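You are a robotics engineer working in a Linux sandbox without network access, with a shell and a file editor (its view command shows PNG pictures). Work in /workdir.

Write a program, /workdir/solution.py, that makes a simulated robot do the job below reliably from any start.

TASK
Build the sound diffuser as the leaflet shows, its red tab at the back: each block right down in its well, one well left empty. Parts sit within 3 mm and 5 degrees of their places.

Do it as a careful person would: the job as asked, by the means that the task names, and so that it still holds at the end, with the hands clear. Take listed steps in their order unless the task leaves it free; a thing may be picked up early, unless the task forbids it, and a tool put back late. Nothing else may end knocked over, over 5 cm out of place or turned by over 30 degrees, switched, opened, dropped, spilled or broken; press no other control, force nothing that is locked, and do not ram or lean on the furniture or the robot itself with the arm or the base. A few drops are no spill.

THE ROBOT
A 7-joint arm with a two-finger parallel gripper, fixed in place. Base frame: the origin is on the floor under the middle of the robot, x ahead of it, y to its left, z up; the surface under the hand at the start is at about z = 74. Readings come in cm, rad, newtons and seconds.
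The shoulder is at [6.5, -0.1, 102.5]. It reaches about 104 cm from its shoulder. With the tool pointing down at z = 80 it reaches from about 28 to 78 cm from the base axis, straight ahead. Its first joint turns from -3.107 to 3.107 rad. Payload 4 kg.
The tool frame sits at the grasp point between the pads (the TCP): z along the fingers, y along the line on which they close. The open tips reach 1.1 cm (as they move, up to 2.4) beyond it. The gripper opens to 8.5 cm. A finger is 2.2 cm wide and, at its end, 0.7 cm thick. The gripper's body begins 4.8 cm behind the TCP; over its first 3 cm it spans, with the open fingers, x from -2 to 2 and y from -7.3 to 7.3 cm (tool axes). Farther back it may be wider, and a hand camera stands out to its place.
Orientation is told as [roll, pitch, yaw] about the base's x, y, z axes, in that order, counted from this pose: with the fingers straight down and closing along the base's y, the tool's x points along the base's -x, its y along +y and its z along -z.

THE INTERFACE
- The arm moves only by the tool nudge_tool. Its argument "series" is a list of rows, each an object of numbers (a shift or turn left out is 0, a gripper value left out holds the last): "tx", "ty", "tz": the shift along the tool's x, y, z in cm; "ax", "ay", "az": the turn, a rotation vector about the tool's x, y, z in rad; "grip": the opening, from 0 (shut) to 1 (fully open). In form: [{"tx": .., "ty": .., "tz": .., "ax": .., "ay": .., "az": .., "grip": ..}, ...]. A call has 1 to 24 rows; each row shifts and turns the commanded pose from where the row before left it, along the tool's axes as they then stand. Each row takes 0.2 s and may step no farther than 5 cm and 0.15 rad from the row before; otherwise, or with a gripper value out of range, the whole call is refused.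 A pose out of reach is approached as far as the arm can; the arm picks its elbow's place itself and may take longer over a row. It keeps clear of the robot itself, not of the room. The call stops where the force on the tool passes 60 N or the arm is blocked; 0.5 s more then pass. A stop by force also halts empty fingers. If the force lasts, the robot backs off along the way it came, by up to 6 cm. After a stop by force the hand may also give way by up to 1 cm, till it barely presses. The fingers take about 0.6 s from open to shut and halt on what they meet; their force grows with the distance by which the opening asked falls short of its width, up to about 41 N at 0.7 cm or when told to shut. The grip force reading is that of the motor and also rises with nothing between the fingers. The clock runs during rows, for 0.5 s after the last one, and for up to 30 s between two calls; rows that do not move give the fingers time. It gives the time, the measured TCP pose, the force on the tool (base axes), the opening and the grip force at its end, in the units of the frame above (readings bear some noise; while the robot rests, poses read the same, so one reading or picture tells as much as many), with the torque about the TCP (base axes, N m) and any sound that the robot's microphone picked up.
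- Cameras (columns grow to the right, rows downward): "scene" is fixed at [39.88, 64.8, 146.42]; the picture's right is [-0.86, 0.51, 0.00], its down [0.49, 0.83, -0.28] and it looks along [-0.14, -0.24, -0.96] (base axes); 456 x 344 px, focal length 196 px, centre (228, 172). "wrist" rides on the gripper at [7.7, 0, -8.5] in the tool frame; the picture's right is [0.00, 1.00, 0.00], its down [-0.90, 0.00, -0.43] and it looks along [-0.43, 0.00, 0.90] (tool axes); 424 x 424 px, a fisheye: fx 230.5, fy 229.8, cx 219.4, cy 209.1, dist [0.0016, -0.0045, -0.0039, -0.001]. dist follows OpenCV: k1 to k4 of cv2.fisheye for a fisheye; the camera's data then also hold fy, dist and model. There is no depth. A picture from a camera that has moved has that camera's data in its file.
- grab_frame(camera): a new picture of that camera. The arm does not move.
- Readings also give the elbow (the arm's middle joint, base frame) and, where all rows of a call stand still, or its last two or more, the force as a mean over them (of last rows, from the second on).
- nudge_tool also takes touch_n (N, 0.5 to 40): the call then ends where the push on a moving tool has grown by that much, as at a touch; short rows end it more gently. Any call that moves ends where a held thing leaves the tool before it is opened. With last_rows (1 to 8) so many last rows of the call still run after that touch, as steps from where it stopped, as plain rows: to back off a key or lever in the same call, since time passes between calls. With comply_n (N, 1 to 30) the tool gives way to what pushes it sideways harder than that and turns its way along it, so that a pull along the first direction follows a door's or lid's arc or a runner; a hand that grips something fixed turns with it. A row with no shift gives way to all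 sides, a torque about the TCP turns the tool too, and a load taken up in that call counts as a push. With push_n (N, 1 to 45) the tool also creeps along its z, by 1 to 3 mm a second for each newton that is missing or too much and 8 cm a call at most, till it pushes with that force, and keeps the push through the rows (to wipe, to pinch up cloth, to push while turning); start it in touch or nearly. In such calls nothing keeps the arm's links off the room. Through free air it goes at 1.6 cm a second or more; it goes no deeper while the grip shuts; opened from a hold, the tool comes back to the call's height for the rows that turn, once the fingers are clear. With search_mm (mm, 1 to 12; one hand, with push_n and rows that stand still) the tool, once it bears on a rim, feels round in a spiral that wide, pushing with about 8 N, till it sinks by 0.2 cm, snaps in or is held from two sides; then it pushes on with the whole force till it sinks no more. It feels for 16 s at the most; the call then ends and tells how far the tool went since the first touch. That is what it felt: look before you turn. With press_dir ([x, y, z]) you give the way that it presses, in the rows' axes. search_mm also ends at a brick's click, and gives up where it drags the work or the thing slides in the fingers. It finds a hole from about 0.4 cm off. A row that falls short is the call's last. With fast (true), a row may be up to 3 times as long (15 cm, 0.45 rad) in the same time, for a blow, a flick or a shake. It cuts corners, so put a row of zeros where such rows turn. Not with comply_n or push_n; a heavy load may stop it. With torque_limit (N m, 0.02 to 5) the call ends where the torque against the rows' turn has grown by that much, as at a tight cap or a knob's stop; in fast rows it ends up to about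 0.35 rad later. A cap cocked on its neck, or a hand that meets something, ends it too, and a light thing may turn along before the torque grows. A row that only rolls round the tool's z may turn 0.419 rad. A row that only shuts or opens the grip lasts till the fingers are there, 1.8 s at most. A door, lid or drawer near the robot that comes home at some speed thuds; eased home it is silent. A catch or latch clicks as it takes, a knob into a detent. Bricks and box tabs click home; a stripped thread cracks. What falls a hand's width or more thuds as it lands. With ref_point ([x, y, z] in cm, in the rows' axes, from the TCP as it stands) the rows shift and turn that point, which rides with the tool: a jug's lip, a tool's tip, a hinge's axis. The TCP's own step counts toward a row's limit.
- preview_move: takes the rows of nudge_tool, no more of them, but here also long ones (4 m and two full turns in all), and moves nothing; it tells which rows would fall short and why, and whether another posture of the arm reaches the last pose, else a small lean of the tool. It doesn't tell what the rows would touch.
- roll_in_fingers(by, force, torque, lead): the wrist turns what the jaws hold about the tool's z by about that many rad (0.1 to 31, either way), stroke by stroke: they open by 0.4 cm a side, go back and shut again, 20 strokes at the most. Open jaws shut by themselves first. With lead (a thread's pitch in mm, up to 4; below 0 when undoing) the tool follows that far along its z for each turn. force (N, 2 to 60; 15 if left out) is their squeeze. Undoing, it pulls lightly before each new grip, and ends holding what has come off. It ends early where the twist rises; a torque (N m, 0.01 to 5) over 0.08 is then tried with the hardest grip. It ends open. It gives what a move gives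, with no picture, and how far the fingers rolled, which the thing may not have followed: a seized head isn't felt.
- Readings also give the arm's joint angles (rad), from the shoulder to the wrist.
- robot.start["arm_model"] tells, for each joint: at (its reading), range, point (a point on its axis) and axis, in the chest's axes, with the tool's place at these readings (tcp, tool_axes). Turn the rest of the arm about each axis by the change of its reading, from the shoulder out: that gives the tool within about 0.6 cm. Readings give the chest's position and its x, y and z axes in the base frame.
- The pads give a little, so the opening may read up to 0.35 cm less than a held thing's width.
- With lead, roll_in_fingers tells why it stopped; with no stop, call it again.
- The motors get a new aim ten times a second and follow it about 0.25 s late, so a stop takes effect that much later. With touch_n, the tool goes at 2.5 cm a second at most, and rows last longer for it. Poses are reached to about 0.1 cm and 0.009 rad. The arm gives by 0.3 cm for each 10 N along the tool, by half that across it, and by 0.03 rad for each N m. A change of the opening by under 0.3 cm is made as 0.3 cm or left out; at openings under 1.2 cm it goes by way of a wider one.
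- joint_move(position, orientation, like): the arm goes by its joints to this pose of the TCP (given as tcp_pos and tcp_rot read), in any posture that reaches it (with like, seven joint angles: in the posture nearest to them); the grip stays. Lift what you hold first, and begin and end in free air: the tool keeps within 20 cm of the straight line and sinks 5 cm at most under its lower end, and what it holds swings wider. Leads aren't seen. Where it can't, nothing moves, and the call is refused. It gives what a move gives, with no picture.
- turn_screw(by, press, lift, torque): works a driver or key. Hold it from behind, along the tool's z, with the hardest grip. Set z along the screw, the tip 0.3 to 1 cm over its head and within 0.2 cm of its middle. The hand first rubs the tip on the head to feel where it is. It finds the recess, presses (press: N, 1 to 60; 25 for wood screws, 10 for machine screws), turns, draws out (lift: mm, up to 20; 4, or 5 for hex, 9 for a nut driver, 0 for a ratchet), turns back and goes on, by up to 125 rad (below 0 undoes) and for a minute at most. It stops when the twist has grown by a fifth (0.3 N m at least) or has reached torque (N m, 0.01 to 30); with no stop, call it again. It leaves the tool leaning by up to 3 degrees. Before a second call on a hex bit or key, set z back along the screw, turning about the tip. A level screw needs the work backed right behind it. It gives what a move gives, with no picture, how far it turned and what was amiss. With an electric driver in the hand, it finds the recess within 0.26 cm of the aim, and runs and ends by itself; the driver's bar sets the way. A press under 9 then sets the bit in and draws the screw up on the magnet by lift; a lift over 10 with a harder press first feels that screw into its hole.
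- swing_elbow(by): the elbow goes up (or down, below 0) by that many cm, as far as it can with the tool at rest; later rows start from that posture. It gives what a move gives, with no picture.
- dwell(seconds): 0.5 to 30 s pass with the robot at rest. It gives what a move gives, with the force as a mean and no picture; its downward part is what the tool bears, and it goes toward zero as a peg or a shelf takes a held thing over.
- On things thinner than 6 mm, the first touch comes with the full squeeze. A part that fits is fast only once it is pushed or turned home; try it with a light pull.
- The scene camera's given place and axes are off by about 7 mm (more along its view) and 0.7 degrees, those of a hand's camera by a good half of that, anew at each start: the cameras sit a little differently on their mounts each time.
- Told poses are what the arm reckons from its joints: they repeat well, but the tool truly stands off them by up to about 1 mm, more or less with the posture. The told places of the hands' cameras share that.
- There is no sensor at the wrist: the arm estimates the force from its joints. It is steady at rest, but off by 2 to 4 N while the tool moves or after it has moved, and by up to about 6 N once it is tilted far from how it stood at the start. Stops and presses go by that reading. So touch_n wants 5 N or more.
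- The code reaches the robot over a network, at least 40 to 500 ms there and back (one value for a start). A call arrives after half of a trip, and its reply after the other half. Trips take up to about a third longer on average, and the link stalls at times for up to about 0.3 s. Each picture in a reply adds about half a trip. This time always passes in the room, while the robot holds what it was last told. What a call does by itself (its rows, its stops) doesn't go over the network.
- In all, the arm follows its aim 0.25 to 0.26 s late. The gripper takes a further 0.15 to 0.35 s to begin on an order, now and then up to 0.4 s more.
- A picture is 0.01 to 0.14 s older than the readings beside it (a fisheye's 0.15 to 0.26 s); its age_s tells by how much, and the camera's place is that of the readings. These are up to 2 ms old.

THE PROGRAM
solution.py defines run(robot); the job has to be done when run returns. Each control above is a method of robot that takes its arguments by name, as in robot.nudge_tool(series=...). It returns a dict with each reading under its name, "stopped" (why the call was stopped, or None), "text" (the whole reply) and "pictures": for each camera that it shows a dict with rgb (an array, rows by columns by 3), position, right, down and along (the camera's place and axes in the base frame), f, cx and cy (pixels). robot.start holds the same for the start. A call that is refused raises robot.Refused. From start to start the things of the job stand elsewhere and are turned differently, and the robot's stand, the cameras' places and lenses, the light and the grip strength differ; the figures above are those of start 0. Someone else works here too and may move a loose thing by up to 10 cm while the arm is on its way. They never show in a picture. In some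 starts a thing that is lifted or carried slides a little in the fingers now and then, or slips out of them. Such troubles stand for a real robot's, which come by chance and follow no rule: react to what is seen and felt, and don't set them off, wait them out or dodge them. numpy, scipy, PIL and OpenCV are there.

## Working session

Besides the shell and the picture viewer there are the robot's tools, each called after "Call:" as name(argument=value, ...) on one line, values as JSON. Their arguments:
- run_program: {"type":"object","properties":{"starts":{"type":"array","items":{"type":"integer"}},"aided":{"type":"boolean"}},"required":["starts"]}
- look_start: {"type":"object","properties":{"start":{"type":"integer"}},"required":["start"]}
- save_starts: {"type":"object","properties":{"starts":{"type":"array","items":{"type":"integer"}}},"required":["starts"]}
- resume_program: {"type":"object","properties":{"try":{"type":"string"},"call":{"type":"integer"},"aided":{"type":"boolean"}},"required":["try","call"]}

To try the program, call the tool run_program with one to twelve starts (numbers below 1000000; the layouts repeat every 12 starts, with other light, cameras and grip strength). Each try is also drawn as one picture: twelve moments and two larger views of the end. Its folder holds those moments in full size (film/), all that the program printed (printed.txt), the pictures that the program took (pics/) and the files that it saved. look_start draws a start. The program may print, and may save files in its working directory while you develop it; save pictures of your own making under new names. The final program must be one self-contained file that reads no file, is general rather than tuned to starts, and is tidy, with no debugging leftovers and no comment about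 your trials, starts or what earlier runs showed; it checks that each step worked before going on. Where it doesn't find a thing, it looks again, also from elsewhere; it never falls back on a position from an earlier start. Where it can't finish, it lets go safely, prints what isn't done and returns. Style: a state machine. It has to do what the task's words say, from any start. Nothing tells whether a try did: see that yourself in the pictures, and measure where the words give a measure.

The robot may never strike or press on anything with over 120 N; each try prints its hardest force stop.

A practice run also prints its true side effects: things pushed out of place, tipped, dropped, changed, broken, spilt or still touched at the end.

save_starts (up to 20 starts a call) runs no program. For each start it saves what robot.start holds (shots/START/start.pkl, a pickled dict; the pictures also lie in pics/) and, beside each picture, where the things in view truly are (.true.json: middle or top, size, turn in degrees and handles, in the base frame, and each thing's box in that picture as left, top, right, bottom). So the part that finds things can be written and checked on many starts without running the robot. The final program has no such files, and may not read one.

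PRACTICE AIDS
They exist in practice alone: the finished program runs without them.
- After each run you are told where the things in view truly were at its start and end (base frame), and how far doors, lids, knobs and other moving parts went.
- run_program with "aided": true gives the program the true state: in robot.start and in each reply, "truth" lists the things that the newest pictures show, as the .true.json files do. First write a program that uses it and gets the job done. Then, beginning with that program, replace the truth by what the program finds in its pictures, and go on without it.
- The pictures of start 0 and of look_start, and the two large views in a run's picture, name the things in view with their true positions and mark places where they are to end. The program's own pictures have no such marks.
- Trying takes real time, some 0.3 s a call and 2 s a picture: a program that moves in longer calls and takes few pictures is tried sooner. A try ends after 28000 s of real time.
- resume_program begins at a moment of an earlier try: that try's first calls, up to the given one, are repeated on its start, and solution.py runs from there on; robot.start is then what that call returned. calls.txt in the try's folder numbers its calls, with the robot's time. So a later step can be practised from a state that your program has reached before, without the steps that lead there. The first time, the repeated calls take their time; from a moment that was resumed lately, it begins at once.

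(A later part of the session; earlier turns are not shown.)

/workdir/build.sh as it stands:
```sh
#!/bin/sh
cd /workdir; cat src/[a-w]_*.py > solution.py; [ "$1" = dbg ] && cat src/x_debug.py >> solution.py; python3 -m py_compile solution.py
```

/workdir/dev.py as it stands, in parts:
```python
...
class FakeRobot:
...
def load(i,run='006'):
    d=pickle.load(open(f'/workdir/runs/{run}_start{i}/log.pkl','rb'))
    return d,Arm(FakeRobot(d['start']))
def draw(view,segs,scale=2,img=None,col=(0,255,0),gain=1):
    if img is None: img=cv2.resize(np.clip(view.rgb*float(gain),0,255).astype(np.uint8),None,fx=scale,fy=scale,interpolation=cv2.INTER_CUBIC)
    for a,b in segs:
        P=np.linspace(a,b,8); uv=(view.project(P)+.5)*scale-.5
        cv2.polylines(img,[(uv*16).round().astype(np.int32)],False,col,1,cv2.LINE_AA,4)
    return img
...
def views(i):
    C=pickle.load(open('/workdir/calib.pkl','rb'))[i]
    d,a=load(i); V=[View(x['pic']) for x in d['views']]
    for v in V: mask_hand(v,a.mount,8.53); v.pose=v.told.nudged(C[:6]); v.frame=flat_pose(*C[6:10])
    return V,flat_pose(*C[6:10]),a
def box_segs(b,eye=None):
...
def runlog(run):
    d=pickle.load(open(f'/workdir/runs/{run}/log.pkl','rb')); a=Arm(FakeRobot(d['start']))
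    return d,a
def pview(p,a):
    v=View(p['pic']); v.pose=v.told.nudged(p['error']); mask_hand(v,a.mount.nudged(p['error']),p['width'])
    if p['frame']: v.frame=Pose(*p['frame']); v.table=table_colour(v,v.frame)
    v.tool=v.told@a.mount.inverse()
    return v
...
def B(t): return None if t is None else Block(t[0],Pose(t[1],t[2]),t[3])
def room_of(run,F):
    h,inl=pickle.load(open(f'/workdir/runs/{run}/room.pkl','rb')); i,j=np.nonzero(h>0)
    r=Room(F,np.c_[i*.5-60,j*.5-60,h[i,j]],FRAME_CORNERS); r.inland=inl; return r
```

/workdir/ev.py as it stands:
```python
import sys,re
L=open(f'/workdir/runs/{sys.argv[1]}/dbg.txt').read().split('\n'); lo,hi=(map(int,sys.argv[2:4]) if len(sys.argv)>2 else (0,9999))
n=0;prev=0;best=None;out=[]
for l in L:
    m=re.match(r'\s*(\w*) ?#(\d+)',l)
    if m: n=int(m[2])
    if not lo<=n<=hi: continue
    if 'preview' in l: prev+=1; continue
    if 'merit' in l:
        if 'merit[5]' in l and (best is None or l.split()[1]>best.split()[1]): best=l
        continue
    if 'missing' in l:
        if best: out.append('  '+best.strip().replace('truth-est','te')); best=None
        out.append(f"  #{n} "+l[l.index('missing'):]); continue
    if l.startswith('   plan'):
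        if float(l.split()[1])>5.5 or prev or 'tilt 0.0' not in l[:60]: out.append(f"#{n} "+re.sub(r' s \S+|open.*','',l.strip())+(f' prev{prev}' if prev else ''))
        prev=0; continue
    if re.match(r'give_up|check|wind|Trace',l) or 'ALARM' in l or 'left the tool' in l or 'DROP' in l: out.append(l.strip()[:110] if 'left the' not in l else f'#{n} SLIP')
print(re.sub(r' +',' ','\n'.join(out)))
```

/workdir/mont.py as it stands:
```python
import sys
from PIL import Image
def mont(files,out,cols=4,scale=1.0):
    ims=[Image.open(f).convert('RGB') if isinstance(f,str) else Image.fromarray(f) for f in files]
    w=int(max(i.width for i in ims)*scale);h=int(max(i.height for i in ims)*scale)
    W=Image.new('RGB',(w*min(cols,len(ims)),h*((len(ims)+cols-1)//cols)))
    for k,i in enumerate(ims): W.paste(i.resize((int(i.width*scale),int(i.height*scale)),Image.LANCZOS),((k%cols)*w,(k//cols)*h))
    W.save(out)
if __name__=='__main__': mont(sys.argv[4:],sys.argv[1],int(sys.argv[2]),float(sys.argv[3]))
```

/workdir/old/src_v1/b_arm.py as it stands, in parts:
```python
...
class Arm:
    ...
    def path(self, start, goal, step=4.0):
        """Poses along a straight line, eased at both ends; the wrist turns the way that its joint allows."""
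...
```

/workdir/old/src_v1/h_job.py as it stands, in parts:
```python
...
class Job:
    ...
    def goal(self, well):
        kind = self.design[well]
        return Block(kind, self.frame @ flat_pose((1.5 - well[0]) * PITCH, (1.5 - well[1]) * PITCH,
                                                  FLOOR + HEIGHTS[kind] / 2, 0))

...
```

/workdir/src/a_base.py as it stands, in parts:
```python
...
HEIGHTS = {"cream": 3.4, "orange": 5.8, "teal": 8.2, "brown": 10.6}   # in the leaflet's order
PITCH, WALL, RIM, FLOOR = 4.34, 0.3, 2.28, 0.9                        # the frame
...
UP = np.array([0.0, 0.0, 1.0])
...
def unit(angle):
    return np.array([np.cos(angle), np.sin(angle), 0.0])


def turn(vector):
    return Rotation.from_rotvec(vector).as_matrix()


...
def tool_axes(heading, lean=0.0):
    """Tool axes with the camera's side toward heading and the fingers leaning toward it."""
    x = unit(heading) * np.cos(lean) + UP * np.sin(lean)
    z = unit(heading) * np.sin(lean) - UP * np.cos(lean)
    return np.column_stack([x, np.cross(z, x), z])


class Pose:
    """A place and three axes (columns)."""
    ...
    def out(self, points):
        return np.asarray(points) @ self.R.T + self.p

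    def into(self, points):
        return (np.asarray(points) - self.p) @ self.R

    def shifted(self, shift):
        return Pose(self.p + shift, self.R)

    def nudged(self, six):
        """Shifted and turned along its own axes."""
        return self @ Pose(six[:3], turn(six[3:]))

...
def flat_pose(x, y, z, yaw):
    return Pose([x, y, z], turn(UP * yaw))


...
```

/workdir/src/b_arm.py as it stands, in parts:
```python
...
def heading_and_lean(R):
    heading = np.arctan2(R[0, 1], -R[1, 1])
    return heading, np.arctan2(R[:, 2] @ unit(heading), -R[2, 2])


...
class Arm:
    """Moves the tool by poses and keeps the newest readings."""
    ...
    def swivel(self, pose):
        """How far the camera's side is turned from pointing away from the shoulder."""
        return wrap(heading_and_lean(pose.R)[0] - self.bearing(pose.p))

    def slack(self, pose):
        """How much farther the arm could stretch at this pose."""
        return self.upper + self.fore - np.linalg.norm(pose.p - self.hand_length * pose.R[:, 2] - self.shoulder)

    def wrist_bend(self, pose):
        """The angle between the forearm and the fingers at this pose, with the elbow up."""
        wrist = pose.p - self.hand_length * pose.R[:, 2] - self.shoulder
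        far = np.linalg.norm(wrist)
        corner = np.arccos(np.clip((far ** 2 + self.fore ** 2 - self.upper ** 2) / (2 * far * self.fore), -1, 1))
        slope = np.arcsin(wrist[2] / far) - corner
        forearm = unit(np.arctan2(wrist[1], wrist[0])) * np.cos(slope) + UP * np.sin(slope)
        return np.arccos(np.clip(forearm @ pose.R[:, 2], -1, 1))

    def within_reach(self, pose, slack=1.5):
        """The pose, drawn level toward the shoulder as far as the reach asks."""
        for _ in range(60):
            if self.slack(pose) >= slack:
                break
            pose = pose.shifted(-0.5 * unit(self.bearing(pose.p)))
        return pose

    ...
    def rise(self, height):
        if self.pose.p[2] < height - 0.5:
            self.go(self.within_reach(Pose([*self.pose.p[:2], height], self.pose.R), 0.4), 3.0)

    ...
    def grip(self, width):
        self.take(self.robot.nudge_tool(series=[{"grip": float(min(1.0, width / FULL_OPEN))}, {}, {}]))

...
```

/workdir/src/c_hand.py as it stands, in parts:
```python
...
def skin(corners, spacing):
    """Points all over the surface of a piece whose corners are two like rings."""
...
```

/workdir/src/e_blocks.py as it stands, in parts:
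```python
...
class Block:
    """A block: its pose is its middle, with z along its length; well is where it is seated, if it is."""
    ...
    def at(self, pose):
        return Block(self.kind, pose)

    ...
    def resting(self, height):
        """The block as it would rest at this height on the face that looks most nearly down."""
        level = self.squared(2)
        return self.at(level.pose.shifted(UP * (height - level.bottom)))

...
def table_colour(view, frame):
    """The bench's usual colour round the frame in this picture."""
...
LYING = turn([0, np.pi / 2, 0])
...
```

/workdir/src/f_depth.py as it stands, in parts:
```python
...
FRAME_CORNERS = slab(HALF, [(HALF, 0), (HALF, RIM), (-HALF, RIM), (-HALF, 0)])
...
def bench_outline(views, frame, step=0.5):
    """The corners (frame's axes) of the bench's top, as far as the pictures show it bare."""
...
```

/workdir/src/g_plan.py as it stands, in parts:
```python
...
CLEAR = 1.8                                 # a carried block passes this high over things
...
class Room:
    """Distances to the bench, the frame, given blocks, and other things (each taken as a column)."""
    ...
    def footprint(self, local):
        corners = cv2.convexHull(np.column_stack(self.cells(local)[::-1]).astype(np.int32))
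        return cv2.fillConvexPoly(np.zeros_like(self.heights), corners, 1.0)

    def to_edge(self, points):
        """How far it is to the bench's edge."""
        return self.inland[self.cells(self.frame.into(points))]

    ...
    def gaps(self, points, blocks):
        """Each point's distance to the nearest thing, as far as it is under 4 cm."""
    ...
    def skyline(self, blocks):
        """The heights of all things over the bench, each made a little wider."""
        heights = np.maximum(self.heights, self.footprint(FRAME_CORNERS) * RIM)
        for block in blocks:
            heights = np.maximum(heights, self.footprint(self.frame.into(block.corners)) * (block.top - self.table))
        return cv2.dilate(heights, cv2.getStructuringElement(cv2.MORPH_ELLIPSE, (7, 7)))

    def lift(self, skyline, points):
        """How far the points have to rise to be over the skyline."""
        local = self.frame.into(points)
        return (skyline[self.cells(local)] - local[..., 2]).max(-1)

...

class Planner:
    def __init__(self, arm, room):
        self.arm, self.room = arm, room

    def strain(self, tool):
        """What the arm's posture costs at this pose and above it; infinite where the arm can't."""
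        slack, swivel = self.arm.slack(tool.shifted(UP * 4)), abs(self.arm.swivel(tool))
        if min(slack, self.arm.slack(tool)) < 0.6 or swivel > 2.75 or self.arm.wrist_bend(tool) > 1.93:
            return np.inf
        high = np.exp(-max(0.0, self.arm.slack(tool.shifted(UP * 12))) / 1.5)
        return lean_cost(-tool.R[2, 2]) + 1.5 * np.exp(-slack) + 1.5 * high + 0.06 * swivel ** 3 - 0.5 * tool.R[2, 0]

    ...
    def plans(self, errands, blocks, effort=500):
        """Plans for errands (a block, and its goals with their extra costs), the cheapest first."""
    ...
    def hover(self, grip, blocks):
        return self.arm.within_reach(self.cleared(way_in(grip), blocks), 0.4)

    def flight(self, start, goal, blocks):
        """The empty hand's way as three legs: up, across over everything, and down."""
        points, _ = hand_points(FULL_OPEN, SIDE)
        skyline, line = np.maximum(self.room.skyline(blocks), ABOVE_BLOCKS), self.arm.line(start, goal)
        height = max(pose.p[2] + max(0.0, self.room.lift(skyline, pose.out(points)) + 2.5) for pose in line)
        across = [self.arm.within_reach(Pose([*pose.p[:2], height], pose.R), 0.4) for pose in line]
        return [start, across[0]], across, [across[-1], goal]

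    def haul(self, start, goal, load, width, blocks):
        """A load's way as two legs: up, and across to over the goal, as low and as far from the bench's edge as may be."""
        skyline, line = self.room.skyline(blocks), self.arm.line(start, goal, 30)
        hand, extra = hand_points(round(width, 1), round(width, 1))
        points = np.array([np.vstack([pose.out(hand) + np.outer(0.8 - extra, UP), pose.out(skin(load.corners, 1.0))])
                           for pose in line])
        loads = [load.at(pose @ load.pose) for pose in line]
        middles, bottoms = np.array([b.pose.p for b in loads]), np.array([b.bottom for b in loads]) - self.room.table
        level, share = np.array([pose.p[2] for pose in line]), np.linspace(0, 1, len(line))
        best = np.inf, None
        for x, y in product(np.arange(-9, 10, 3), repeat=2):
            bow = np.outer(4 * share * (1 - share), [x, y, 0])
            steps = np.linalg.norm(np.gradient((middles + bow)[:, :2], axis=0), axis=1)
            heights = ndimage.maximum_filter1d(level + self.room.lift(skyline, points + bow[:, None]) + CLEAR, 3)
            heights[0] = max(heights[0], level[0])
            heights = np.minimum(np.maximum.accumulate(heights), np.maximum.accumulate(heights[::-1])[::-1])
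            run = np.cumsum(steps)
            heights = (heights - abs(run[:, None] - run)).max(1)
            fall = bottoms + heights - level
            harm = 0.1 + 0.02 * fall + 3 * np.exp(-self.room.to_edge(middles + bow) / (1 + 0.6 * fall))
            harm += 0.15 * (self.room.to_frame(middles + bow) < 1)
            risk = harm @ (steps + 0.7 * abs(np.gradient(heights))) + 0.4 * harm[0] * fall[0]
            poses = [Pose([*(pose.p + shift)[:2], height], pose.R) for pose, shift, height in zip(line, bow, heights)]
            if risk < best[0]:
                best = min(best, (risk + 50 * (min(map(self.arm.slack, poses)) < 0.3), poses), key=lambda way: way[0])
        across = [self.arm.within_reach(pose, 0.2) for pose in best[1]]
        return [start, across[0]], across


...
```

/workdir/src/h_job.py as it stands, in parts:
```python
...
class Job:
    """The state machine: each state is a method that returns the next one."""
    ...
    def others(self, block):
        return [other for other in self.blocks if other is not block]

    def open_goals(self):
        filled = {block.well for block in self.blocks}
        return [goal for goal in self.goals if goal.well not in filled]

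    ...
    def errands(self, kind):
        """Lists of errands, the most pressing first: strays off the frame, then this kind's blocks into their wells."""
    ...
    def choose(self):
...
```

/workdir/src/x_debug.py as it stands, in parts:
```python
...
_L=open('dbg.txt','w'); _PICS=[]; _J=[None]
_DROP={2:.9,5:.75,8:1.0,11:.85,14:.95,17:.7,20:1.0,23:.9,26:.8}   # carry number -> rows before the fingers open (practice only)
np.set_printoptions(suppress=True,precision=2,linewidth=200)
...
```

```bash
cd /workdir && python3 ev.py 015_start0 | tail -60; tail -5 runs/015_start0/printed.txt
```

```text
 #76 missing [] calm False
TEST DROP
 #147 missing ['cream'] calm False
 merit[5] 0.82 cream [-12.36 -3.43 1.9 ] tilt 90.0 s 0.82/162 col 0.69 te [ 0.01 0.09 -0.01] tilt 90
 #169 missing [] calm False
#261 plan 6.7 cream [-12.36 -3.44 1.9 ] tilt 90.0 -> cream [-17. 1. 1.9] tilt 90.0 leans [-5. -5.] swivel [0.2 0. ] prev60
#292 plan 13.8 cream [-17. 1. 1.9] tilt 90.0 -> cream [-21. 6. 1.7] tilt 0.0 leans [ 45. -45.] swivel [0. 1.5] prev14
TEST DROP
 #304 missing [] calm False
TEST DROP
 #376 missing ['orange'] calm True
 merit[5] 0.88 orange [1.31 6.63 4.63] tilt 56.8 s 0.88/228 col 0.68 te [-0.06 0. -0.04] tilt 122
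 #398 missing [] calm True
#414 plan 11.2 orange [1.31 6.63 4.63] tilt 56.8 -> (1, 0) leans [ 34. -15.] swivel [0.5 1.4] prev5
TEST DROP
 #464 missing ['teal', 'brown'] calm False
 merit[5] 0.83 brown [ 10.25 -22.04 4.19] tilt 61.0 s 0.83/298 col 0.86 te [-0.04 0.07 -0. ] tilt 61
 #487 missing [] calm False
#508 plan 25.3 teal [ 11.8 -13.65 1.9 ] tilt 90.0 -> teal [-17. -7. 4.1] tilt 0.0 leans [ 30. -60.] swivel [-0.3 1.5] 
TEST DROP
 #562 missing ['teal'] calm True
 merit[5] 0.84 teal [-3.12 5.56 5.58] tilt 50.9 s 0.84/258 col 0.85 te [-0.08 -0. 0. ] tilt 51
 #584 missing [] calm True
#595 plan 4.6 teal [-3.12 5.56 5.58] tilt 50.9 -> (0, 0) leans [-24. 25.] swivel [-1.8 -0.2] 
ALARM teal [6.51 6.51 5. ] tilt 0.0 s 0.24/28 (0, 0) truth-est [-0.12 0.01 0.89] tilt 29
 #622 missing ['teal'] calm False
 merit[5] 0.80 teal [6.5 6.58 5.86] tilt 28.9 s 0.80/226 col 0.89 te [-0.06 -0.03 0.02] tilt 29
 #645 missing [] calm False
#656 plan 3.6 teal [6.5 6.58 5.86] tilt 28.9 -> (3, 1) leans [ 19. -10.] swivel [-0.2 1.4] 
TEST DROP
 #688 missing ['teal'] calm True
 merit[5] 0.79 teal [10.63 10.55 3.2 ] tilt 81.5 s 0.79/204 col 0.84 te [-0.08 0.04 -0.01] tilt 99
 #710 missing [] calm True
#721 plan 5.6 brown [ 2.79 18.3 5.3 ] tilt 0.0 -> brown [-6. 16. 5.3] tilt 0.0 leans [10. 10.] swivel [-0. 0.] 
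#738 plan 22.0 teal [10.63 10.55 3.2 ] tilt 81.5 -> teal [-16. 13. 4.1] tilt 0.0 leans [ 28. -55.] swivel [-0.2 1.5] 
TEST DROP
 #769 missing ['teal'] calm False
 merit[5] 0.84 teal [-0.93 14.32 1.9 ] tilt 90.0 s 0.84/202 col 0.92 te [-0.03 0.04 -0.01] tilt 90
 #791 missing [] calm False
#827 plan 10.8 teal [-0.93 14.32 1.9 ] tilt 90.0 -> teal [-16. 13. 1.9] tilt 90.0 leans [-5. -5.] swivel [ 0.5 -2.3] 
#849 plan 10.1 teal [-16. 13. 1.9] tilt 90.0 -> (0, 0) leans [-45. 45.] swivel [-2.3 -0.2] 
TEST DROP
 #862 missing ['teal'] calm True
 merit[5] 0.87 teal [ 2.92 22.18 1.9 ] tilt 90.0 s 0.87/223 col 0.94 te [-0. 0.07 -0.01] tilt 90
 #884 missing [] calm True
#895 plan 7.2 teal [ 2.92 22.18 1.9 ] tilt 90.0 -> teal [-16. 13. 1.9] tilt 90.0 leans [5. 5.] swivel [0.4 0. ] 
#916 plan 12.5 teal [-16. 13. 1.9] tilt 90.0 -> teal [-16. 13. 4.1] tilt 0.0 leans [ 55. -35.] swivel [0. 1.5] 
check #1014 cpu 219 real 1649
 #1014 missing [] calm False
 #1037 missing [] calm True
check #1059 cpu 222 real 1688
 #1059 missing [] calm True
 #1081 missing [] calm True
check #1103 cpu 225 real 1728
 #1103 missing [] calm True
 #1125 missing [] calm True
check #1147 cpu 228 real 1769
 #1147 missing [] calm True
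 #1169 missing [] calm True
wind_up #1191 cpu 231 real 1810
Stopped: too many attempts
Not done: the brown block of row 2 from the tab, well 2 from the left.
```

```bash
cd /workdir && cat > t25.py <<'EOF'
from dev import *
import re
np.set_printoptions(suppress=True,precision=2,linewidth=200)
PAT=[r.split() for r in ("teal cream brown orange","orange brown - teal","brown cream teal cream","cream teal orange brown")]
def job_at(run,call):
    "job with the state of the first picture after this call"
    d,a=runlog(run); p=next(p for p in d['pics'] if p['call']>=call)
    j=Job(FakeRobot(d['start'])); F=j.frame=Pose(*p['frame']); j.error=p['error']; j.room=room_of(run,F); j.planner=Planner(j.arm,j.room)
    j.blocks=[B(b) for b in p['blocks']]
    j.goals=[Block(PAT[r][c],F@flat_pose((1.5-r)*PITCH,(1.5-c)*PITCH,FLOOR+HEIGHTS[PAT[r][c]]/2,0),(r,c)) for r in range(4) for c in range(4) if PAT[r][c]!='-']
    j.arm.pose=Pose(F.out([-9,0,33]),tool_axes(F.heading,.38))
    return j
def wj(a,pose):
    wrist = pose.p - a.hand_length * pose.R[:, 2] - a.shoulder
    far = np.linalg.norm(wrist)
    corner = np.arccos(np.clip((far ** 2 + a.fore ** 2 - a.upper ** 2) / (2 * far * a.fore), -1, 1))
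    slope = np.arcsin(wrist[2] / far) - corner; b=np.arctan2(wrist[1], wrist[0])
    f = unit(b) * np.cos(slope) + UP * np.sin(slope); l=unit(b+np.pi/2)
    ax=np.cross(f,pose.R[:,2]); ax/=np.linalg.norm(ax)
    return np.array([np.arctan2(np.cross(l,ax)@f,l@ax),np.arccos(f@pose.R[:,2]),np.arctan2(-ax@pose.R[:,0],-ax@pose.R[:,1])])
if __name__=='__main__':
    j=job_at('015_start0',200); a=j.arm
    print(wj(a,Arm(j.robot).pose),j.robot.start['joint angles'])
    for e in j.errands('cream'):
        for k,p in enumerate(islice(j.planner.plans(e,j.blocks),200)):
            h=j.planner.hover(p.grip,j.blocks); ac=j.planner.flight(a.pose,h,j.blocks)[1]
            if k<6 or k%20==0: print(k,'%.1f'%p.cost,np.degrees([heading_and_lean(q.R)[1] for q in(p.grip,p.there)]).round(),np.round([a.swivel(q) for q in(p.grip,p.there)],1),'z',np.array([ac[-1].p[2],h.p[2],p.grip.p[2]])-74,wj(a,ac[-1]),wj(a,h),wj(a,p.grip),wj(a,p.there))
        print('--')
EOF
python3 t25.py; awk '/choose #169/,/approach/' runs/015_start0/dbg.txt | cut -c1-150 | head -8
```

```text
[-0.    1.47 -1.75] [1.405, 0.351, 0.024, 1.321, -0.009, 1.47, 1.761]
--
--
--
--
--
--
0 14.3 [-30.  60.] [0.2 0. ] z [33.01 15.05  4.27] [-0.1   2.37 -0.2 ] [-0.08  1.92 -0.15] [-0.07  1.71 -0.13] [-3.14  1.78 -3.14]
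1 14.4 [-30.  60.] [ 0.2 -0.8] z [33.01 15.05  4.27] [-0.1   2.37 -0.2 ] [-0.08  1.92 -0.15] [-0.07  1.71 -0.13] [-1.75  1.06 -3.07]
2 14.4 [-30.  60.] [0.2 0. ] z [33.01 15.05  3.97] [-0.11  2.41 -0.2 ] [-0.08  1.91 -0.15] [-0.07  1.69 -0.13] [-3.14  1.77 -3.14]
3 14.4 [-30.  60.] [ 0.2 -0.8] z [33.01 15.05  3.97] [-0.11  2.41 -0.2 ] [-0.08  1.91 -0.15] [-0.07  1.69 -0.13] [-1.76  1.06 -3.07]
4 14.9 [-30.  60.] [ 0.2 -0.8] z [33.01 15.05  4.27] [-0.1   2.37 -0.2 ] [-0.08  1.92 -0.15] [-0.07  1.71 -0.13] [-1.73  1.06 -2.98]
5 14.9 [-30.  60.] [0.2 0.8] z [33.01 15.05  4.27] [-0.1   2.37 -0.2 ] [-0.08  1.92 -0.15] [-0.07  1.71 -0.13] [1.73 1.06 2.98]
20 15.9 [-30.  60.] [ 0.2 -1.6] z [33.01 15.05  3.97] [-0.11  2.41 -0.2 ] [-0.08  1.91 -0.15] [-0.07  1.69 -0.13] [-0.83  1.32  2.78]
40 17.4 [-35.  55.] [ 0.2 -0.8] z [33.01 15.02  4.51] [-0.12  2.44 -0.2 ] [-0.09  2.14 -0.16] [-0.08  1.92 -0.14] [-1.74  0.98 -2.95]
60 20.2 [-30.  60.] [ 0.2 -1.6] z [33.01 15.05  5.01] [-0.1   2.37 -0.19] [-0.08  1.94 -0.15] [-0.07  1.74 -0.14] [-0.81  1.34  2.77]
--
0 6.7 [-5. -5.] [0.2 0. ] z [33.01 14.89  4.14] [-0.02  1.67 -0.18] [-0.02  1.17 -0.17] [-0.02  0.92 -0.17] [-0.    0.83  0.  ]
1 6.7 [-5. -5.] [ 0.2 -0.8] z [33.01 14.89  4.14] [-0.02  1.67 -0.18] [-0.02  1.17 -0.17] [-0.02  0.92 -0.17] [0.08 0.79 0.68]
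2 6.7 [-5. -5.] [0.2 0.8] z [33.01 14.89  4.14] [-0.02  1.67 -0.18] [-0.02  1.17 -0.17] [-0.02  0.92 -0.17] [-0.08  0.79 -0.68]
3 6.9 [-5. -5.] [0.2 0. ] z [33.01 14.89  4.49] [-0.02  1.67 -0.18] [-0.02  1.17 -0.17] [-0.02  0.93 -0.17] [-0.    0.83  0.  ]
4 6.9 [-5. -5.] [ 0.2 -1.6] z [33.01 14.89  4.14] [-0.02  1.67 -0.18] [-0.02  1.17 -0.17] [-0.02  0.92 -0.17] [0.14 0.69 1.4 ]
5 6.9 [-5. -5.] [0.2 1.6] z [33.01 14.89  4.14] [-0.02  1.67 -0.18] [-0.02  1.17 -0.17] [-0.02  0.92 -0.17] [-0.14  0.69 -1.4 ]
20 7.3 [-0. -0.] [0.2 1.6] z [33.01 14.81  4.41] [ 0.    1.54 -0.19] [ 0.    1.03 -0.19] [-0.    0.78 -0.19] [-0.    0.68 -1.57]
40 7.6 [-10. -10.] [0.2 1.6] z [33.01 14.96  3.87] [-0.03  1.82 -0.18] [-0.03  1.31 -0.16] [-0.03  1.06 -0.15] [-0.27  0.71 -1.24]
60 7.8 [-5. -5.] [0.2 2.4] z [33.01 14.89  3.8 ] [-0.02  1.67 -0.18] [-0.02  1.17 -0.17] [-0.02  0.91 -0.17] [-0.12  0.57 -2.21]
80 8.2 [-0. -0.] [0.2 2.4] z [33.01 14.81  4.06] [ 0.    1.54 -0.19] [ 0.    1.03 -0.19] [-0.    0.77 -0.19] [-0.    0.68 -2.36]
100 8.5 [5. 5.] [ 0.2 -0.8] z [33.01 14.89  4.99] [ 0.02  1.4  -0.2 ] [ 0.02  0.89 -0.21] [ 0.03  0.64 -0.22] [-0.11  0.6   0.92]
120 8.7 [5. 5.] [0.2 1.6] z [33.01 14.89  4.99] [ 0.02  1.4  -0.2 ] [ 0.02  0.89 -0.21] [ 0.03  0.64 -0.22] [ 0.13  0.71 -1.73]
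140 8.8 [5. 5.] [1.8 0.8] z [33.01 14.89  3.84] [ 0.08  1.56 -1.82] [ 0.1   1.06 -1.86] [ 0.12  0.8  -1.9 ] [ 0.12  0.57 -0.93]
160 8.9 [5. 5.] [-1.4 -0. ] z [33.01 14.89  5.03] [-0.09  1.51  1.44] [-0.1   1.01  1.49] [-0.12  0.77  1.53] [-0.    0.55  0.  ]
180 9.0 [5. 5.] [1.8 0.8] z [33.01 14.89  4.19] [ 0.08  1.56 -1.82] [ 0.1   1.06 -1.86] [ 0.12  0.81 -1.9 ] [ 0.12  0.58 -0.93]
--
0 5.9 [5. 5.] [-1.5  0. ] z [33.01 14.89  5.1 ] [-0.09  1.48  1.61] [-0.11  0.97  1.66] [-0.13  0.72  1.7 ] [0.   0.56 0.  ]
1 5.9 [5. 5.] [-1.5  0.8] z [33.01 14.89  5.1 ] [-0.09  1.48  1.61] [-0.11  0.97  1.66] [-0.13  0.72  1.7 ] [ 0.11  0.61 -0.92]
2 6.0 [10. 10.] [-1.5  0. ] z [33.01 14.96  5.18] [-0.17  1.49  1.67] [-0.21  0.98  1.78] [-0.26  0.74  1.85] [0.   0.41 0.  ]
3 6.0 [10. 10.] [-1.5  0.8] z [33.01 14.96  5.18] [-0.17  1.49  1.67] [-0.21  0.98  1.78] [-0.26  0.74  1.85] [ 0.27  0.53 -1.1 ]
4 6.0 [0. 0.] [-1.5  0. ] z [33.01 14.81  5.01] [-0.    1.48  1.54] [-0.    0.96  1.54] [-0.    0.72  1.54] [0.   0.71 0.  ]
5 6.0 [5. 5.] [-1.5 -0.8] z [33.01 14.89  5.1 ] [-0.09  1.48  1.61] [-0.11  0.97  1.66] [-0.13  0.72  1.7 ] [-0.11  0.61  0.92]
20 6.2 [-5. -5.] [ 1.6 -0.8] z [33.01 14.89  5.1 ] [-0.09  1.48 -1.53] [-0.11  0.97 -1.48] [-0.13  0.72 -1.44] [0.08 0.82 0.69]
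40 6.3 [5. 5.] [1.6 0.8] z [33.01 14.89  5.1 ] [ 0.09  1.49 -1.66] [ 0.11  0.98 -1.71] [ 0.13  0.73 -1.75] [ 0.11  0.61 -0.92]
60 6.4 [-10. -10.] [1.6 0. ] z [33.01 14.96  5.18] [-0.17  1.49 -1.47] [-0.21  0.98 -1.37] [-0.26  0.74 -1.29] [0. 1. 0.]
80 6.5 [5. 5.] [-1.5 -0.8] z [33.01 14.89  5.8 ] [-0.09  1.48  1.61] [-0.11  0.97  1.66] [-0.13  0.74  1.7 ] [-0.13  0.53  0.94]
100 6.5 [5. 5.] [1.6 0.8] z [33.01 14.89  5.8 ] [ 0.09  1.49 -1.66] [ 0.11  0.98 -1.72] [ 0.13  0.75 -1.75] [ 0.11  0.63 -0.92]
120 6.6 [0. 0.] [-1.5 -0.8] z [33.01 14.81  6.06] [-0.    1.48  1.54] [-0.    0.96  1.54] [-0.    0.74  1.54] [0.   0.73 0.79]
140 6.6 [-10. -10.] [1.6 0. ] z [33.01 14.96  5.18] [-0.17  1.49 -1.47] [-0.21  0.98 -1.37] [-0.26  0.74 -1.29] [0.   0.89 0.  ]
160 6.7 [5. 5.] [1.6 1.6] z [33.01 14.89  5.8 ] [ 0.09  1.49 -1.66] [ 0.11  0.98 -1.72] [ 0.13  0.75 -1.75] [ 0.13  0.74 -1.73]
180 6.8 [0. 0.] [-1.5  0. ] z [33.01 14.81  6.41] [-0.    1.48  1.54] [-0.    0.96  1.54] [-0.    0.75  1.54] [0.   0.74 0.  ]
--
--
```

```bash
cd /workdir && cat > t26.py <<'EOF'
from t25 import *
d,a=runlog('015_start0'); j=job_at('015_start0',1170)
b=[b for b in j.blocks if not b.well][0]
P=[p for p in d['pics'] if 464<p['call']<487]
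ims=[]
for p in P[:5][::2]:
    v=pview(p,a); ims.append(draw(v,box_segs(b,v.pose.p),1.5))
S=j.room.skyline(j.blocks); im=np.dstack([np.clip(j.room.heights*16,0,255)]*3).astype(np.uint8)
im[j.room.footprint(j.frame.into(b.corners))>0,0]=255; im[j.room.footprint(FRAME_CORNERS)>0,2]=255
ims.append(cv2.resize(im[::-1,::-1][40:200,40:200],(636,636),interpolation=0))
mont(ims,'v/a.png',2,.8)
EOF
python3 t26.py
```

```text
(no output)
```

View /workdir/v/a.png

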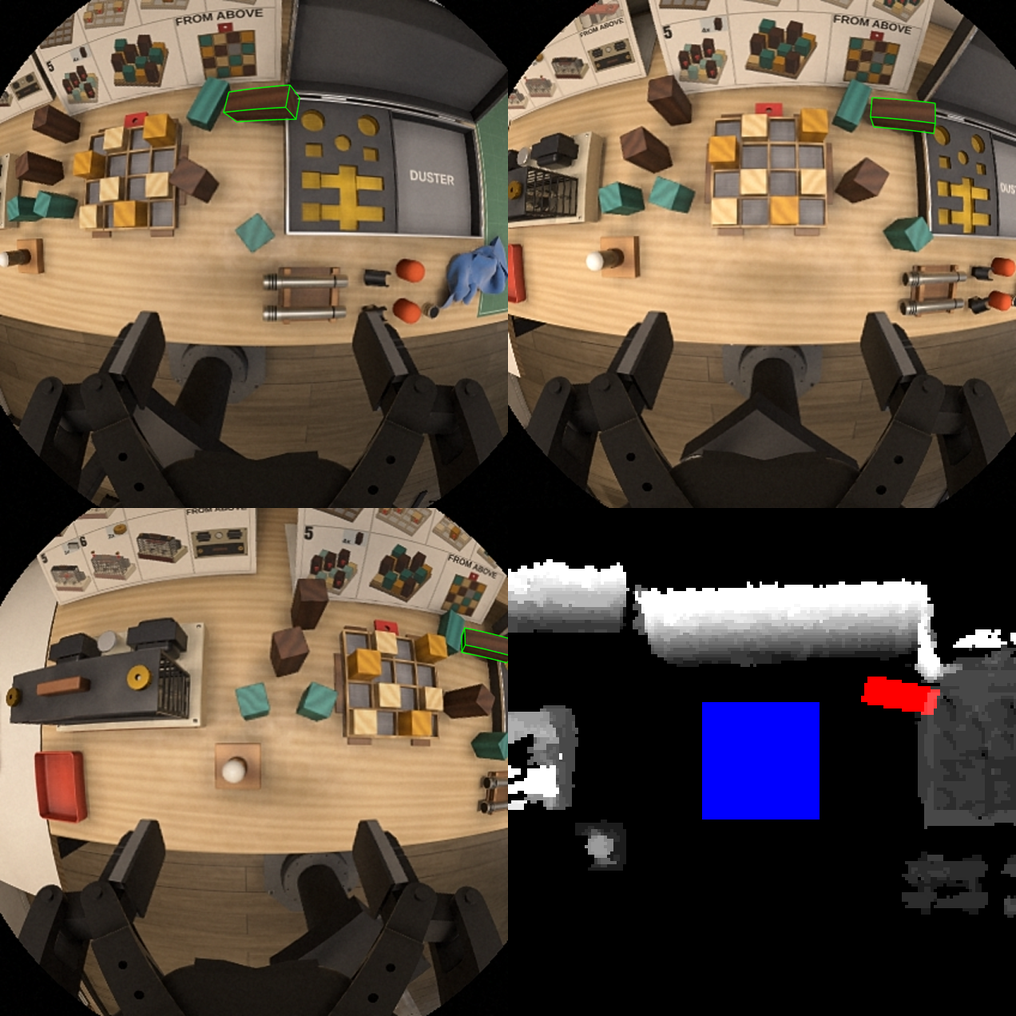

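```bash
cd /workdir && cp -r src old/src_v2 && python3 - <<'EOF'
import re
def sub(f,a,b):
    s=open(f).read(); assert s.count(a)==1,(f,a,s.count(a)); open(f,'w').write(s.replace(a,b))
A='src/b_arm.py'; G='src/g_plan.py'; J='src/h_job.py'
sub(A,'''    def slack(self, pose):
        """How much farther the arm could stretch at this pose."""
        return self.upper + self.fore - np.linalg.norm(pose.p - self.hand_length * pose.R[:, 2] - self.shoulder)
''','''    def wrist(self, pose):
        """From the shoulder to the wrist at this pose."""
        return pose.p - self.hand_length * pose.R[:, 2] - self.shoulder

    def slack(self, pose):
        """How much farther the arm could stretch at this pose."""
        return self.upper + self.fore - np.linalg.norm(self.wrist(pose))
''')
sub(A,'''        wrist = pose.p - self.hand_length * pose.R[:, 2] - self.shoulder
        far''','''        wrist = self.wrist(pose)
        far''')
sub(G,'''        if min(slack, self.arm.slack(tool)) < 0.6 or swivel > 2.75 or self.arm.wrist_bend(tool) > 1.93:
            return np.inf
        high = np.exp(-max(0.0, self.arm.slack(tool.shifted(UP * 12))) / 1.5)
''','''        if min(slack, self.arm.slack(tool)) < 0.6 or swivel > 2.75 or np.linalg.norm(self.arm.wrist(tool)[:2]) < 24:
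            return np.inf
        raised = tool.shifted(UP * 12)
        if max(map(self.arm.wrist_bend, (tool, raised))) > 1.98:
            return np.inf
        high = np.exp(-max(0.0, self.arm.slack(raised)) / 1.5)
''')
sub(G,'''        height = max(pose.p[2] + max(0.0, self.room.lift(skyline, pose.out(points)) + 2.5) for pose in line)
        across = [self.arm.within_reach(Pose([*pose.p[:2], height], pose.R), 0.4) for pose in line]
''','''        heights = hump([pose.p[2] + max(0.0, self.room.lift(skyline, pose.out(points)) + 2.5) for pose in line])
        across = [self.arm.within_reach(pose.at_height(height), 0.4) for pose, height in zip(line, heights)]
''')
sub(G,'''            heights = ndimage.maximum_filter1d(level + self.room.lift(skyline, points + bow[:, None]) + CLEAR, 3)
            heights[0] = max(heights[0], level[0])
            heights = np.minimum(np.maximum.accumulate(heights), np.maximum.accumulate(heights[::-1])[::-1])
''','''            heights = level + self.room.lift(skyline, points + bow[:, None]) + CLEAR
            heights = hump([max(heights[0], level[0]), *heights[1:]])
''')
sub(G,"Pose([*(pose.p + shift)[:2], height], pose.R) for","pose.shifted(shift).at_height(height) for")
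sub(A,"Pose([*self.pose.p[:2], height], self.pose.R)","self.pose.at_height(height)")
sub('src/a_base.py','''    def nudged(self, six):''','''    def at_height(self, z):
        return Pose([*self.p[:2], z], self.R)

    def nudged(self, six):''')
sub(G,'''class Planner:''','''def hump(heights):
    """The lowest course over these heights that rises a step early, sinks a step late and has no dip."""
    heights = ndimage.maximum_filter1d(heights, 3)
    return np.minimum(np.maximum.accumulate(heights), np.maximum.accumulate(heights[::-1])[::-1])


class Planner:''')
sub('src/x_debug.py',"_DROP={2:.9,5:.75,8:1.0,11:.85,14:.95,17:.7,20:1.0,23:.9,26:.8} ","_DROP={} ")
EOF
cat > t27.py <<'EOF'
"Monte Carlo: a block falls flat somewhere near its way; is there a plan, how many steps?"
from dev import *
np.set_printoptions(suppress=True,precision=1,linewidth=200)
PAT=[r.split() for r in ("teal cream brown orange","orange brown - teal","brown cream teal cream","cream teal orange brown")]
def layout(i):
    f=f'v/lay{i}.pkl'
    d,a=load(i); C=pickle.load(open('calib.pkl','rb'))[i]; F=flat_pose(*C[6:10])
    P,Bs=pickle.load(open(f'v/cloud{i}.pkl','rb'))
    if not os.path.exists(f):
        V,F,a=views(i)
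        for v in V: v.table=table_colour(v,F)
        pickle.dump(bench_outline(V[:10],F),open(f,'wb'))
    j=Job(FakeRobot(d['start'])); j.frame=F; j.room=Room(F,P,pickle.load(open(f,'rb'))); j.planner=Planner(j.arm,j.room)
    j.blocks=[Block(k,Pose(p,R)) for k,p,R in Bs]
    j.goals=[Block(PAT[r][c],F@flat_pose((1.5-r)*PITCH,(1.5-c)*PITCH,FLOOR+HEIGHTS[PAT[r][c]]/2,0),(r,c)) for r in range(4) for c in range(4) if PAT[r][c]!='-']
    j.arm.pose=Pose(F.out([-9,0,33]),tool_axes(F.heading,.38)); j.arm.can_follow=lambda p:True
    return j
def step(j):
    j.plan=None
    if j.choose().__name__!='approach': return None
    p=j.plan; j.blocks=j.others(p.block)+[p.goal]; return p
def desc(j,p): return f"{p.block.kind[0]}{j.frame.into(p.block.pose.p)[:2]}->{p.goal.well or ('U' if p.goal.upright else 'L')+str(j.frame.into(p.goal.pose.p)[:2])} {p.cost:.0f}"
if __name__=='__main__':
  N=int(sys.argv[1])
  for i in map(int,sys.argv[2:]):
    j=layout(i); rng=np.random.default_rng(i); S=[]; t0=time.time()
    for k in range(15):
        before=list(j.blocks); p=step(j); S.append((before,p))
    res=[]
    for n in range(N):
        before,p=S[rng.integers(15)]; others=[b for b in before if b is not p.block]
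        while True:
            s=rng.random()**2; c=p.block.pose.p*(1-s)+p.goal.pose.p*s; d=unit(rng.random()*6.283); R=turn(UP*(np.arctan2(d[1],d[0])+rng.normal(0,.4)))@LYING
            last=None
            for r in np.arange(0,HEIGHTS[p.block.kind]/2+2+abs(rng.normal(0,4)),.1):
                b=p.block.at(Pose(c+d*r,R)).resting(j.room.table); P=skin(b.corners,.7); P=P[P[:,2]>j.room.table+.6]
                if j.room.gaps(P,others).min()>0.0: last=b
                elif last: break
            if last and j.room.to_edge(last.pose.p)>1: break
        j.blocks=others+[last]; want=len(j.open_goals()); steps=[]; me=last
        for m in range(12):
            q=step(j)
            if q is None: steps.append('FAIL'); break
            if q.block is me: me=q.goal; steps.append(desc(j,q))
            elif not q.goal.well: steps.append('other '+desc(j,q))
            if me.well: break
        res.append(len(steps) if me.well else 'X')
        if not me.well or len(steps)>3: print('  ',i,n,last.kind,j.frame.into(last.pose.p),'yaw %.0f'%np.degrees(np.arctan2(*(j.frame.R.T@last.pose.R[:,2])[1::-1])),steps[:5])
    print(i,res,round(time.time()-t0),flush=True)
EOF
export OMP_NUM_THREADS=1; (timeout 560 python3 t27.py 8 0 2 4 > v/o1.txt &  timeout 560 python3 t27.py 8 1 3 5 > v/o2.txt; wait); cat v/o1.txt v/o2.txt
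```

```text
0 [2, 2, 3, 1, 2, 2, 1, 2] 46
2 [3, 1, 2, 2, 3, 2, 1, 2] 47
   4 1 brown [15.3 -1.7  1.9] yaw 75 ['FAIL']
4 [2, 'X', 2, 1, 2, 1, 2, 3] 35
1 [2, 2, 2, 2, 1, 1, 2, 2] 46
3 [2, 1, 1, 2, 2, 2, 3, 3] 49
   5 6 brown [14.1 15.6  1.9] yaw -47 ['FAIL']
5 [2, 2, 2, 2, 1, 2, 'X', 2] 31
```

```bash
cd /workdir && export OMP_NUM_THREADS=1; (timeout 570 python3 t27.py 18 6 8 10 0 2 4 > v/o1.txt &  timeout 570 python3 t27.py 18 7 9 11 1 3 5 > v/o2.txt; wait); cat v/o1.txt v/o2.txt | cut -c1-260
```

```text
6 [2, 2, 2, 2, 2, 2, 2, 2, 3, 2, 2, 2, 2, 2, 2, 2, 2, 3] 91
8 [3, 1, 1, 2, 2, 2, 1, 2, 2, 2, 1, 2, 1, 3, 2, 3, 2, 2] 92
10 [3, 2, 1, 3, 3, 2, 2, 2, 2, 2, 2, 2, 2, 2, 1, 2, 2, 1] 92
0 [2, 2, 3, 1, 2, 2, 1, 2, 2, 2, 2, 3, 2, 2, 2, 2, 2, 2] 82
2 [3, 1, 2, 2, 3, 2, 1, 2, 2, 3, 2, 1, 2, 2, 2, 1, 2, 3] 93
   4 1 brown [15.3 -1.7  1.9] yaw 75 ['FAIL']
4 [2, 'X', 2, 1, 2, 1, 2, 3, 1, 1, 2, 2, 2, 2, 1, 3, 1, 2] 80
   7 2 brown [ 14.7 -18.2   1.9] yaw -91 ['FAIL']
   7 4 brown [13.5 18.1  1.9] yaw -63 ['FAIL']
7 [2, 2, 'X', 2, 'X', 1, 2, 2, 2, 2, 1, 1, 1, 2, 1, 2, 2, 2] 67
9 [2, 2, 2, 3, 2, 2, 1, 3, 2, 3, 2, 2, 2, 2, 2, 1, 2, 2] 80
   11 6 brown [15.3 17.8  1.9] yaw 52 ['FAIL']
11 [2, 2, 3, 1, 2, 1, 'X', 2, 3, 2, 2, 2, 2, 1, 1, 2, 1, 2] 76
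   1 17 brown [-3.1 26.   1.9] yaw 173 ['FAIL']
1 [2, 2, 2, 2, 1, 1, 2, 2, 2, 2, 2, 2, 1, 3, 2, 2, 2, 'X'] 85
3 [2, 1, 1, 2, 2, 2, 3, 3, 2, 1, 2, 2, 2, 1, 2, 2, 2, 1] 86
   5 6 brown [14.1 15.6  1.9] yaw -47 ['FAIL']
   5 14 teal [ 6.9 27.   1.9] yaw 11 ['other b[ 4.4 16.9]->U[-5. 17.] 6', 'other b[11.4 22.7]->U[ 5. 16.] 8', 'other b[ 5. 16.]->U[-14.  14.] 6', 'FAIL']
5 [2, 2, 2, 2, 1, 2, 'X', 2, 1, 2, 3, 3, 2, 2, 'X', 2, 1, 3] 112
```

```bash
cd /workdir && cat runs/01[45]_start*/dbg.txt | grep -a ' held#' | python3 -c "
import sys,re,numpy as np
R=[]
for l in sys.stdin:
    m=re.search(r's (\S+)/(\d+) moved \[(.*?)\] truth-est \[(.*?)\] tilt (\d+)',l)
    if m: R.append((float(m[1]),int(m[2]),np.linalg.norm(np.fromstring(m[4],sep=' ')),l.strip()))
print(len(R),np.percentile([r[0] for r in R],[0,1,5,10,25,50,75]),np.percentile([r[1] for r in R],[0,5,50]),np.percentile([r[2] for r in R],[50,90,99]))
for r in R:
    if r[0]<.42 or r[2]>.3: print(r[3])
"; awk '/choose #584/,/release #61/' runs/015_start0/dbg.txt | cut -c1-170 | head -50
```

```text
399 [0.06   0.0798 0.287  0.366  0.54   0.68   0.775 ] [ 8. 10. 23.] [0.11       0.23740248 2.36770191]
held#159 s 0.38/10 moved [ 0.03 -0.    0.03] truth-est [ 0.05  0.05 -0.05] tilt 90
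held#378 s 0.40/8 moved [0.13 0.   0.05] truth-est [ 0.   -0.05 -0.06] tilt 0
held#380 s 0.40/8 moved [0. 0. 0.] truth-est [ 0.04 -0.03 -0.06] tilt 1
held#383 s 0.32/8 moved [0. 0. 0.] truth-est [-0.   -0.03  0.  ] tilt 0
held#387 s 0.22/8 moved [0. 0. 0.] truth-est [-0.11 -0.05  0.07] tilt 2
held#406 s 0.41/8 moved [0. 0. 0.] truth-est [-0.01 -0.01 -0.1 ] tilt 0
held#458 s 0.39/10 moved [0. 0. 0.] truth-est [-0.13  0.   -0.05] tilt 0
held#464 s 0.31/10 moved [-0.08  0.    0.18] truth-est [-0.12  0.02  0.16] tilt 0
held#50 s 0.42/14 moved [-0.   -0.    0.32] truth-est [-0.04 -0.01 -0.78] tilt 1
held#53 s 0.48/14 moved [-0.    0.    0.32] truth-est [-0.05 -0.02 -0.69] tilt 0
held#59 s 0.48/14 moved [-0.    0.    0.32] truth-est [-0.02  0.04 -0.71] tilt 0
held#62 s 0.52/14 moved [-0.   0.   0.2] truth-est [-0.13 -0.   -0.73] tilt 0
held#68 s 0.43/14 moved [-0.   -0.    0.16] truth-est [-0.05 -0.01 -0.75] tilt 0
held#71 s 0.58/14 moved [-0.    0.    0.12] truth-est [-0.16 -0.01 -0.72] tilt 0
held#337 s 0.37/19 moved [0. 0. 0.] truth-est [-0.03  0.12  0.05] tilt 0
held#604 s 0.35/8 moved [-0.02 -0.    0.01] truth-est [-0.01 -0.08  0.01] tilt 51
held#606 s 0.39/10 moved [-0.99 -0.01  2.14] truth-est [1.05 1.   1.82] tilt 13
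held#609 s 0.29/10 moved [-1.    0.01  2.14] truth-est [1.02 1.   1.82] tilt 14
held#613 s 0.35/10 moved [-0.99 -0.01  2.14] truth-est [1.01 1.05 1.86] tilt 13
held#669 s 0.57/31 moved [ 0.2  -0.    1.06] truth-est [ 0.06 -0.02  1.11] tilt 1
held#746 s 0.26/26 moved [0.02 0.   0.01] truth-est [ 0.03  0.03 -0.02] tilt 99
held#819 s 0.30/24 moved [-0.    0.    0.04] truth-est [-0.11 -0.04 -0.39] tilt 0
held#240 s 0.37/12 moved [-0.18 -0.    0.26] truth-est [0.02 0.01 0.36] tilt 0
held#259 s 0.30/10 moved [-0.13 -0.    0.29] truth-est [0.08 0.04 0.3 ] tilt 90
held#587 s 0.15/28 moved [-0.    0.    0.04] truth-est [ 0.46  5.56 -2.34] tilt 90
held#1408 s 0.29/8 moved [0.17 0.   0.06] truth-est [-0.02 -0.04 -0.02] tilt 0
held#1428 s 0.40/10 moved [0.05 0.   0.03] truth-est [ 0.04 -0.01 -0.03] tilt 1
held#1430 s 0.30/10 moved [0. 0. 0.] truth-est [-0.    0.05 -0.03] tilt 1
held#1434 s 0.32/10 moved [0. 0. 0.] truth-est [ 0.05  0.02 -0.03] tilt 0
held#1438 s 0.33/10 moved [0. 0. 0.] truth-est [-0.02 -0.02 -0.07] tilt 1
held#1440 s 0.33/10 moved [0. 0. 0.] truth-est [ 0.05 -0.04  0.02] tilt 0
held#230 s 0.35/10 moved [0. 0. 0.] truth-est [0.   0.11 0.03] tilt 90
held#432 s 0.43/12 moved [-0.2 -0.   0.1] truth-est [ 0.25 -0.24  0.16] tilt 113
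held#434 s 0.57/12 moved [0. 0. 0.] truth-est [0.   0.14 0.36] tilt 180
held#437 s 0.57/12 moved [0. 0. 0.] truth-est [0.02 0.15 0.35] tilt 180
held#626 s 0.67/22 moved [-0.02 -0.   -0.  ] truth-est [0.12 0.18 0.21] tilt 90
held#628 s 0.66/22 moved [-0.01 -0.    0.08] truth-est [0.07 0.22 0.31] tilt 89
held#631 s 0.77/22 moved [-0.01 -0.    0.08] truth-est [0.04 0.27 0.28] tilt 89
held#650 s 0.50/11 moved [-0.14 -0.    0.14] truth-est [-0.07  0.01  0.3 ] tilt 179
held#859 s 0.34/22 moved [-0.09  0.   -0.05] truth-est [-0.04  0.01  0.05] tilt 90
held#929 s 0.08/43 moved [-0.27 -0.    0.75] truth-est [ 0.65  0.71 -1.05] tilt 1
held#933 s 0.11/39 moved [-0.03  0.    0.08] truth-est [ 0.62  0.63 -1.77] tilt 1
held#936 s 0.06/45 moved [-0.66  0.02  1.8 ] truth-est [0.82 1.03 0.25] tilt 6
held#938 s 0.08/39 moved [-0.16  0.    0.45] truth-est [ 0.88  1.01 -1.25] tilt 5
held#942 s 0.16/39 moved [0. 0. 0.] truth-est [ 0.84  0.96 -1.68] tilt 5
held#945 s 0.07/45 moved [-0.63  0.02  1.69] truth-est [0.9  1.03 0.22] tilt 6
held#947 s 0.09/39 moved [0. 0. 0.] truth-est [ 0.78  0.93 -1.66] tilt 5
held#951 s 0.06/39 moved [0. 0. 0.] truth-est [ 0.84  0.92 -1.62] tilt 5
held#954 s 0.06/45 moved [-0.68  0.01  1.84] truth-est [0.95 0.99 0.42] tilt 6
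held#957 s 0.12/39 moved [-0.05 -0.    0.15] truth-est [ 0.37  1.26 -1.44] tilt 6
held#960 s 0.08/41 moved [-0.23 -0.    0.64] truth-est [ 0.35  1.26 -0.91] tilt 6
held#1042 s 0.33/10 moved [0. 0. 0.] truth-est [-0.05  0.13  0.06] tilt 1
held#1046 s 0.32/10 moved [0. 0. 0.] truth-est [-0.02  0.11  0.03] tilt 0
held#1050 s 0.33/10 moved [0. 0. 0.] truth-est [-0.07  0.04  0.01] tilt 1
held#113 s 0.31/12 moved [0. 0. 0.] truth-est [-0.08 -0.19 -0.03] tilt 178
held#358 s 0.20/16 moved [0. 0. 0.] truth-est [0.   0.05 0.09] tilt 92
held#726 s 0.14/28 moved [0. 0. 0.] truth-est [-2.22 -0.53 -2.78] tilt 90
held#729 s 0.24/30 moved [-0.    0.01  0.96] truth-est [-2.18 -0.56 -1.33] tilt 90
held#920 s 0.10/28 moved [0. 0. 0.] truth-est [ 0.4   4.32 -2.93] tilt 90
held#973 s 0.24/10 moved [0. 0. 0.] truth-est [-0.02 -0.04 -0.06] tilt 1
held#977 s 0.14/10 moved [0. 0. 0.] truth-est [-0.02 -0.07 -0.04] tilt 0
held#1244 s 0.32/10 moved [0. 0. 0.] truth-est [ 0.03 -0.07  0.06] tilt 0
held#1248 s 0.30/10 moved [0. 0. 0.] truth-est [-0.05 -0.06  0.02] tilt 0
```

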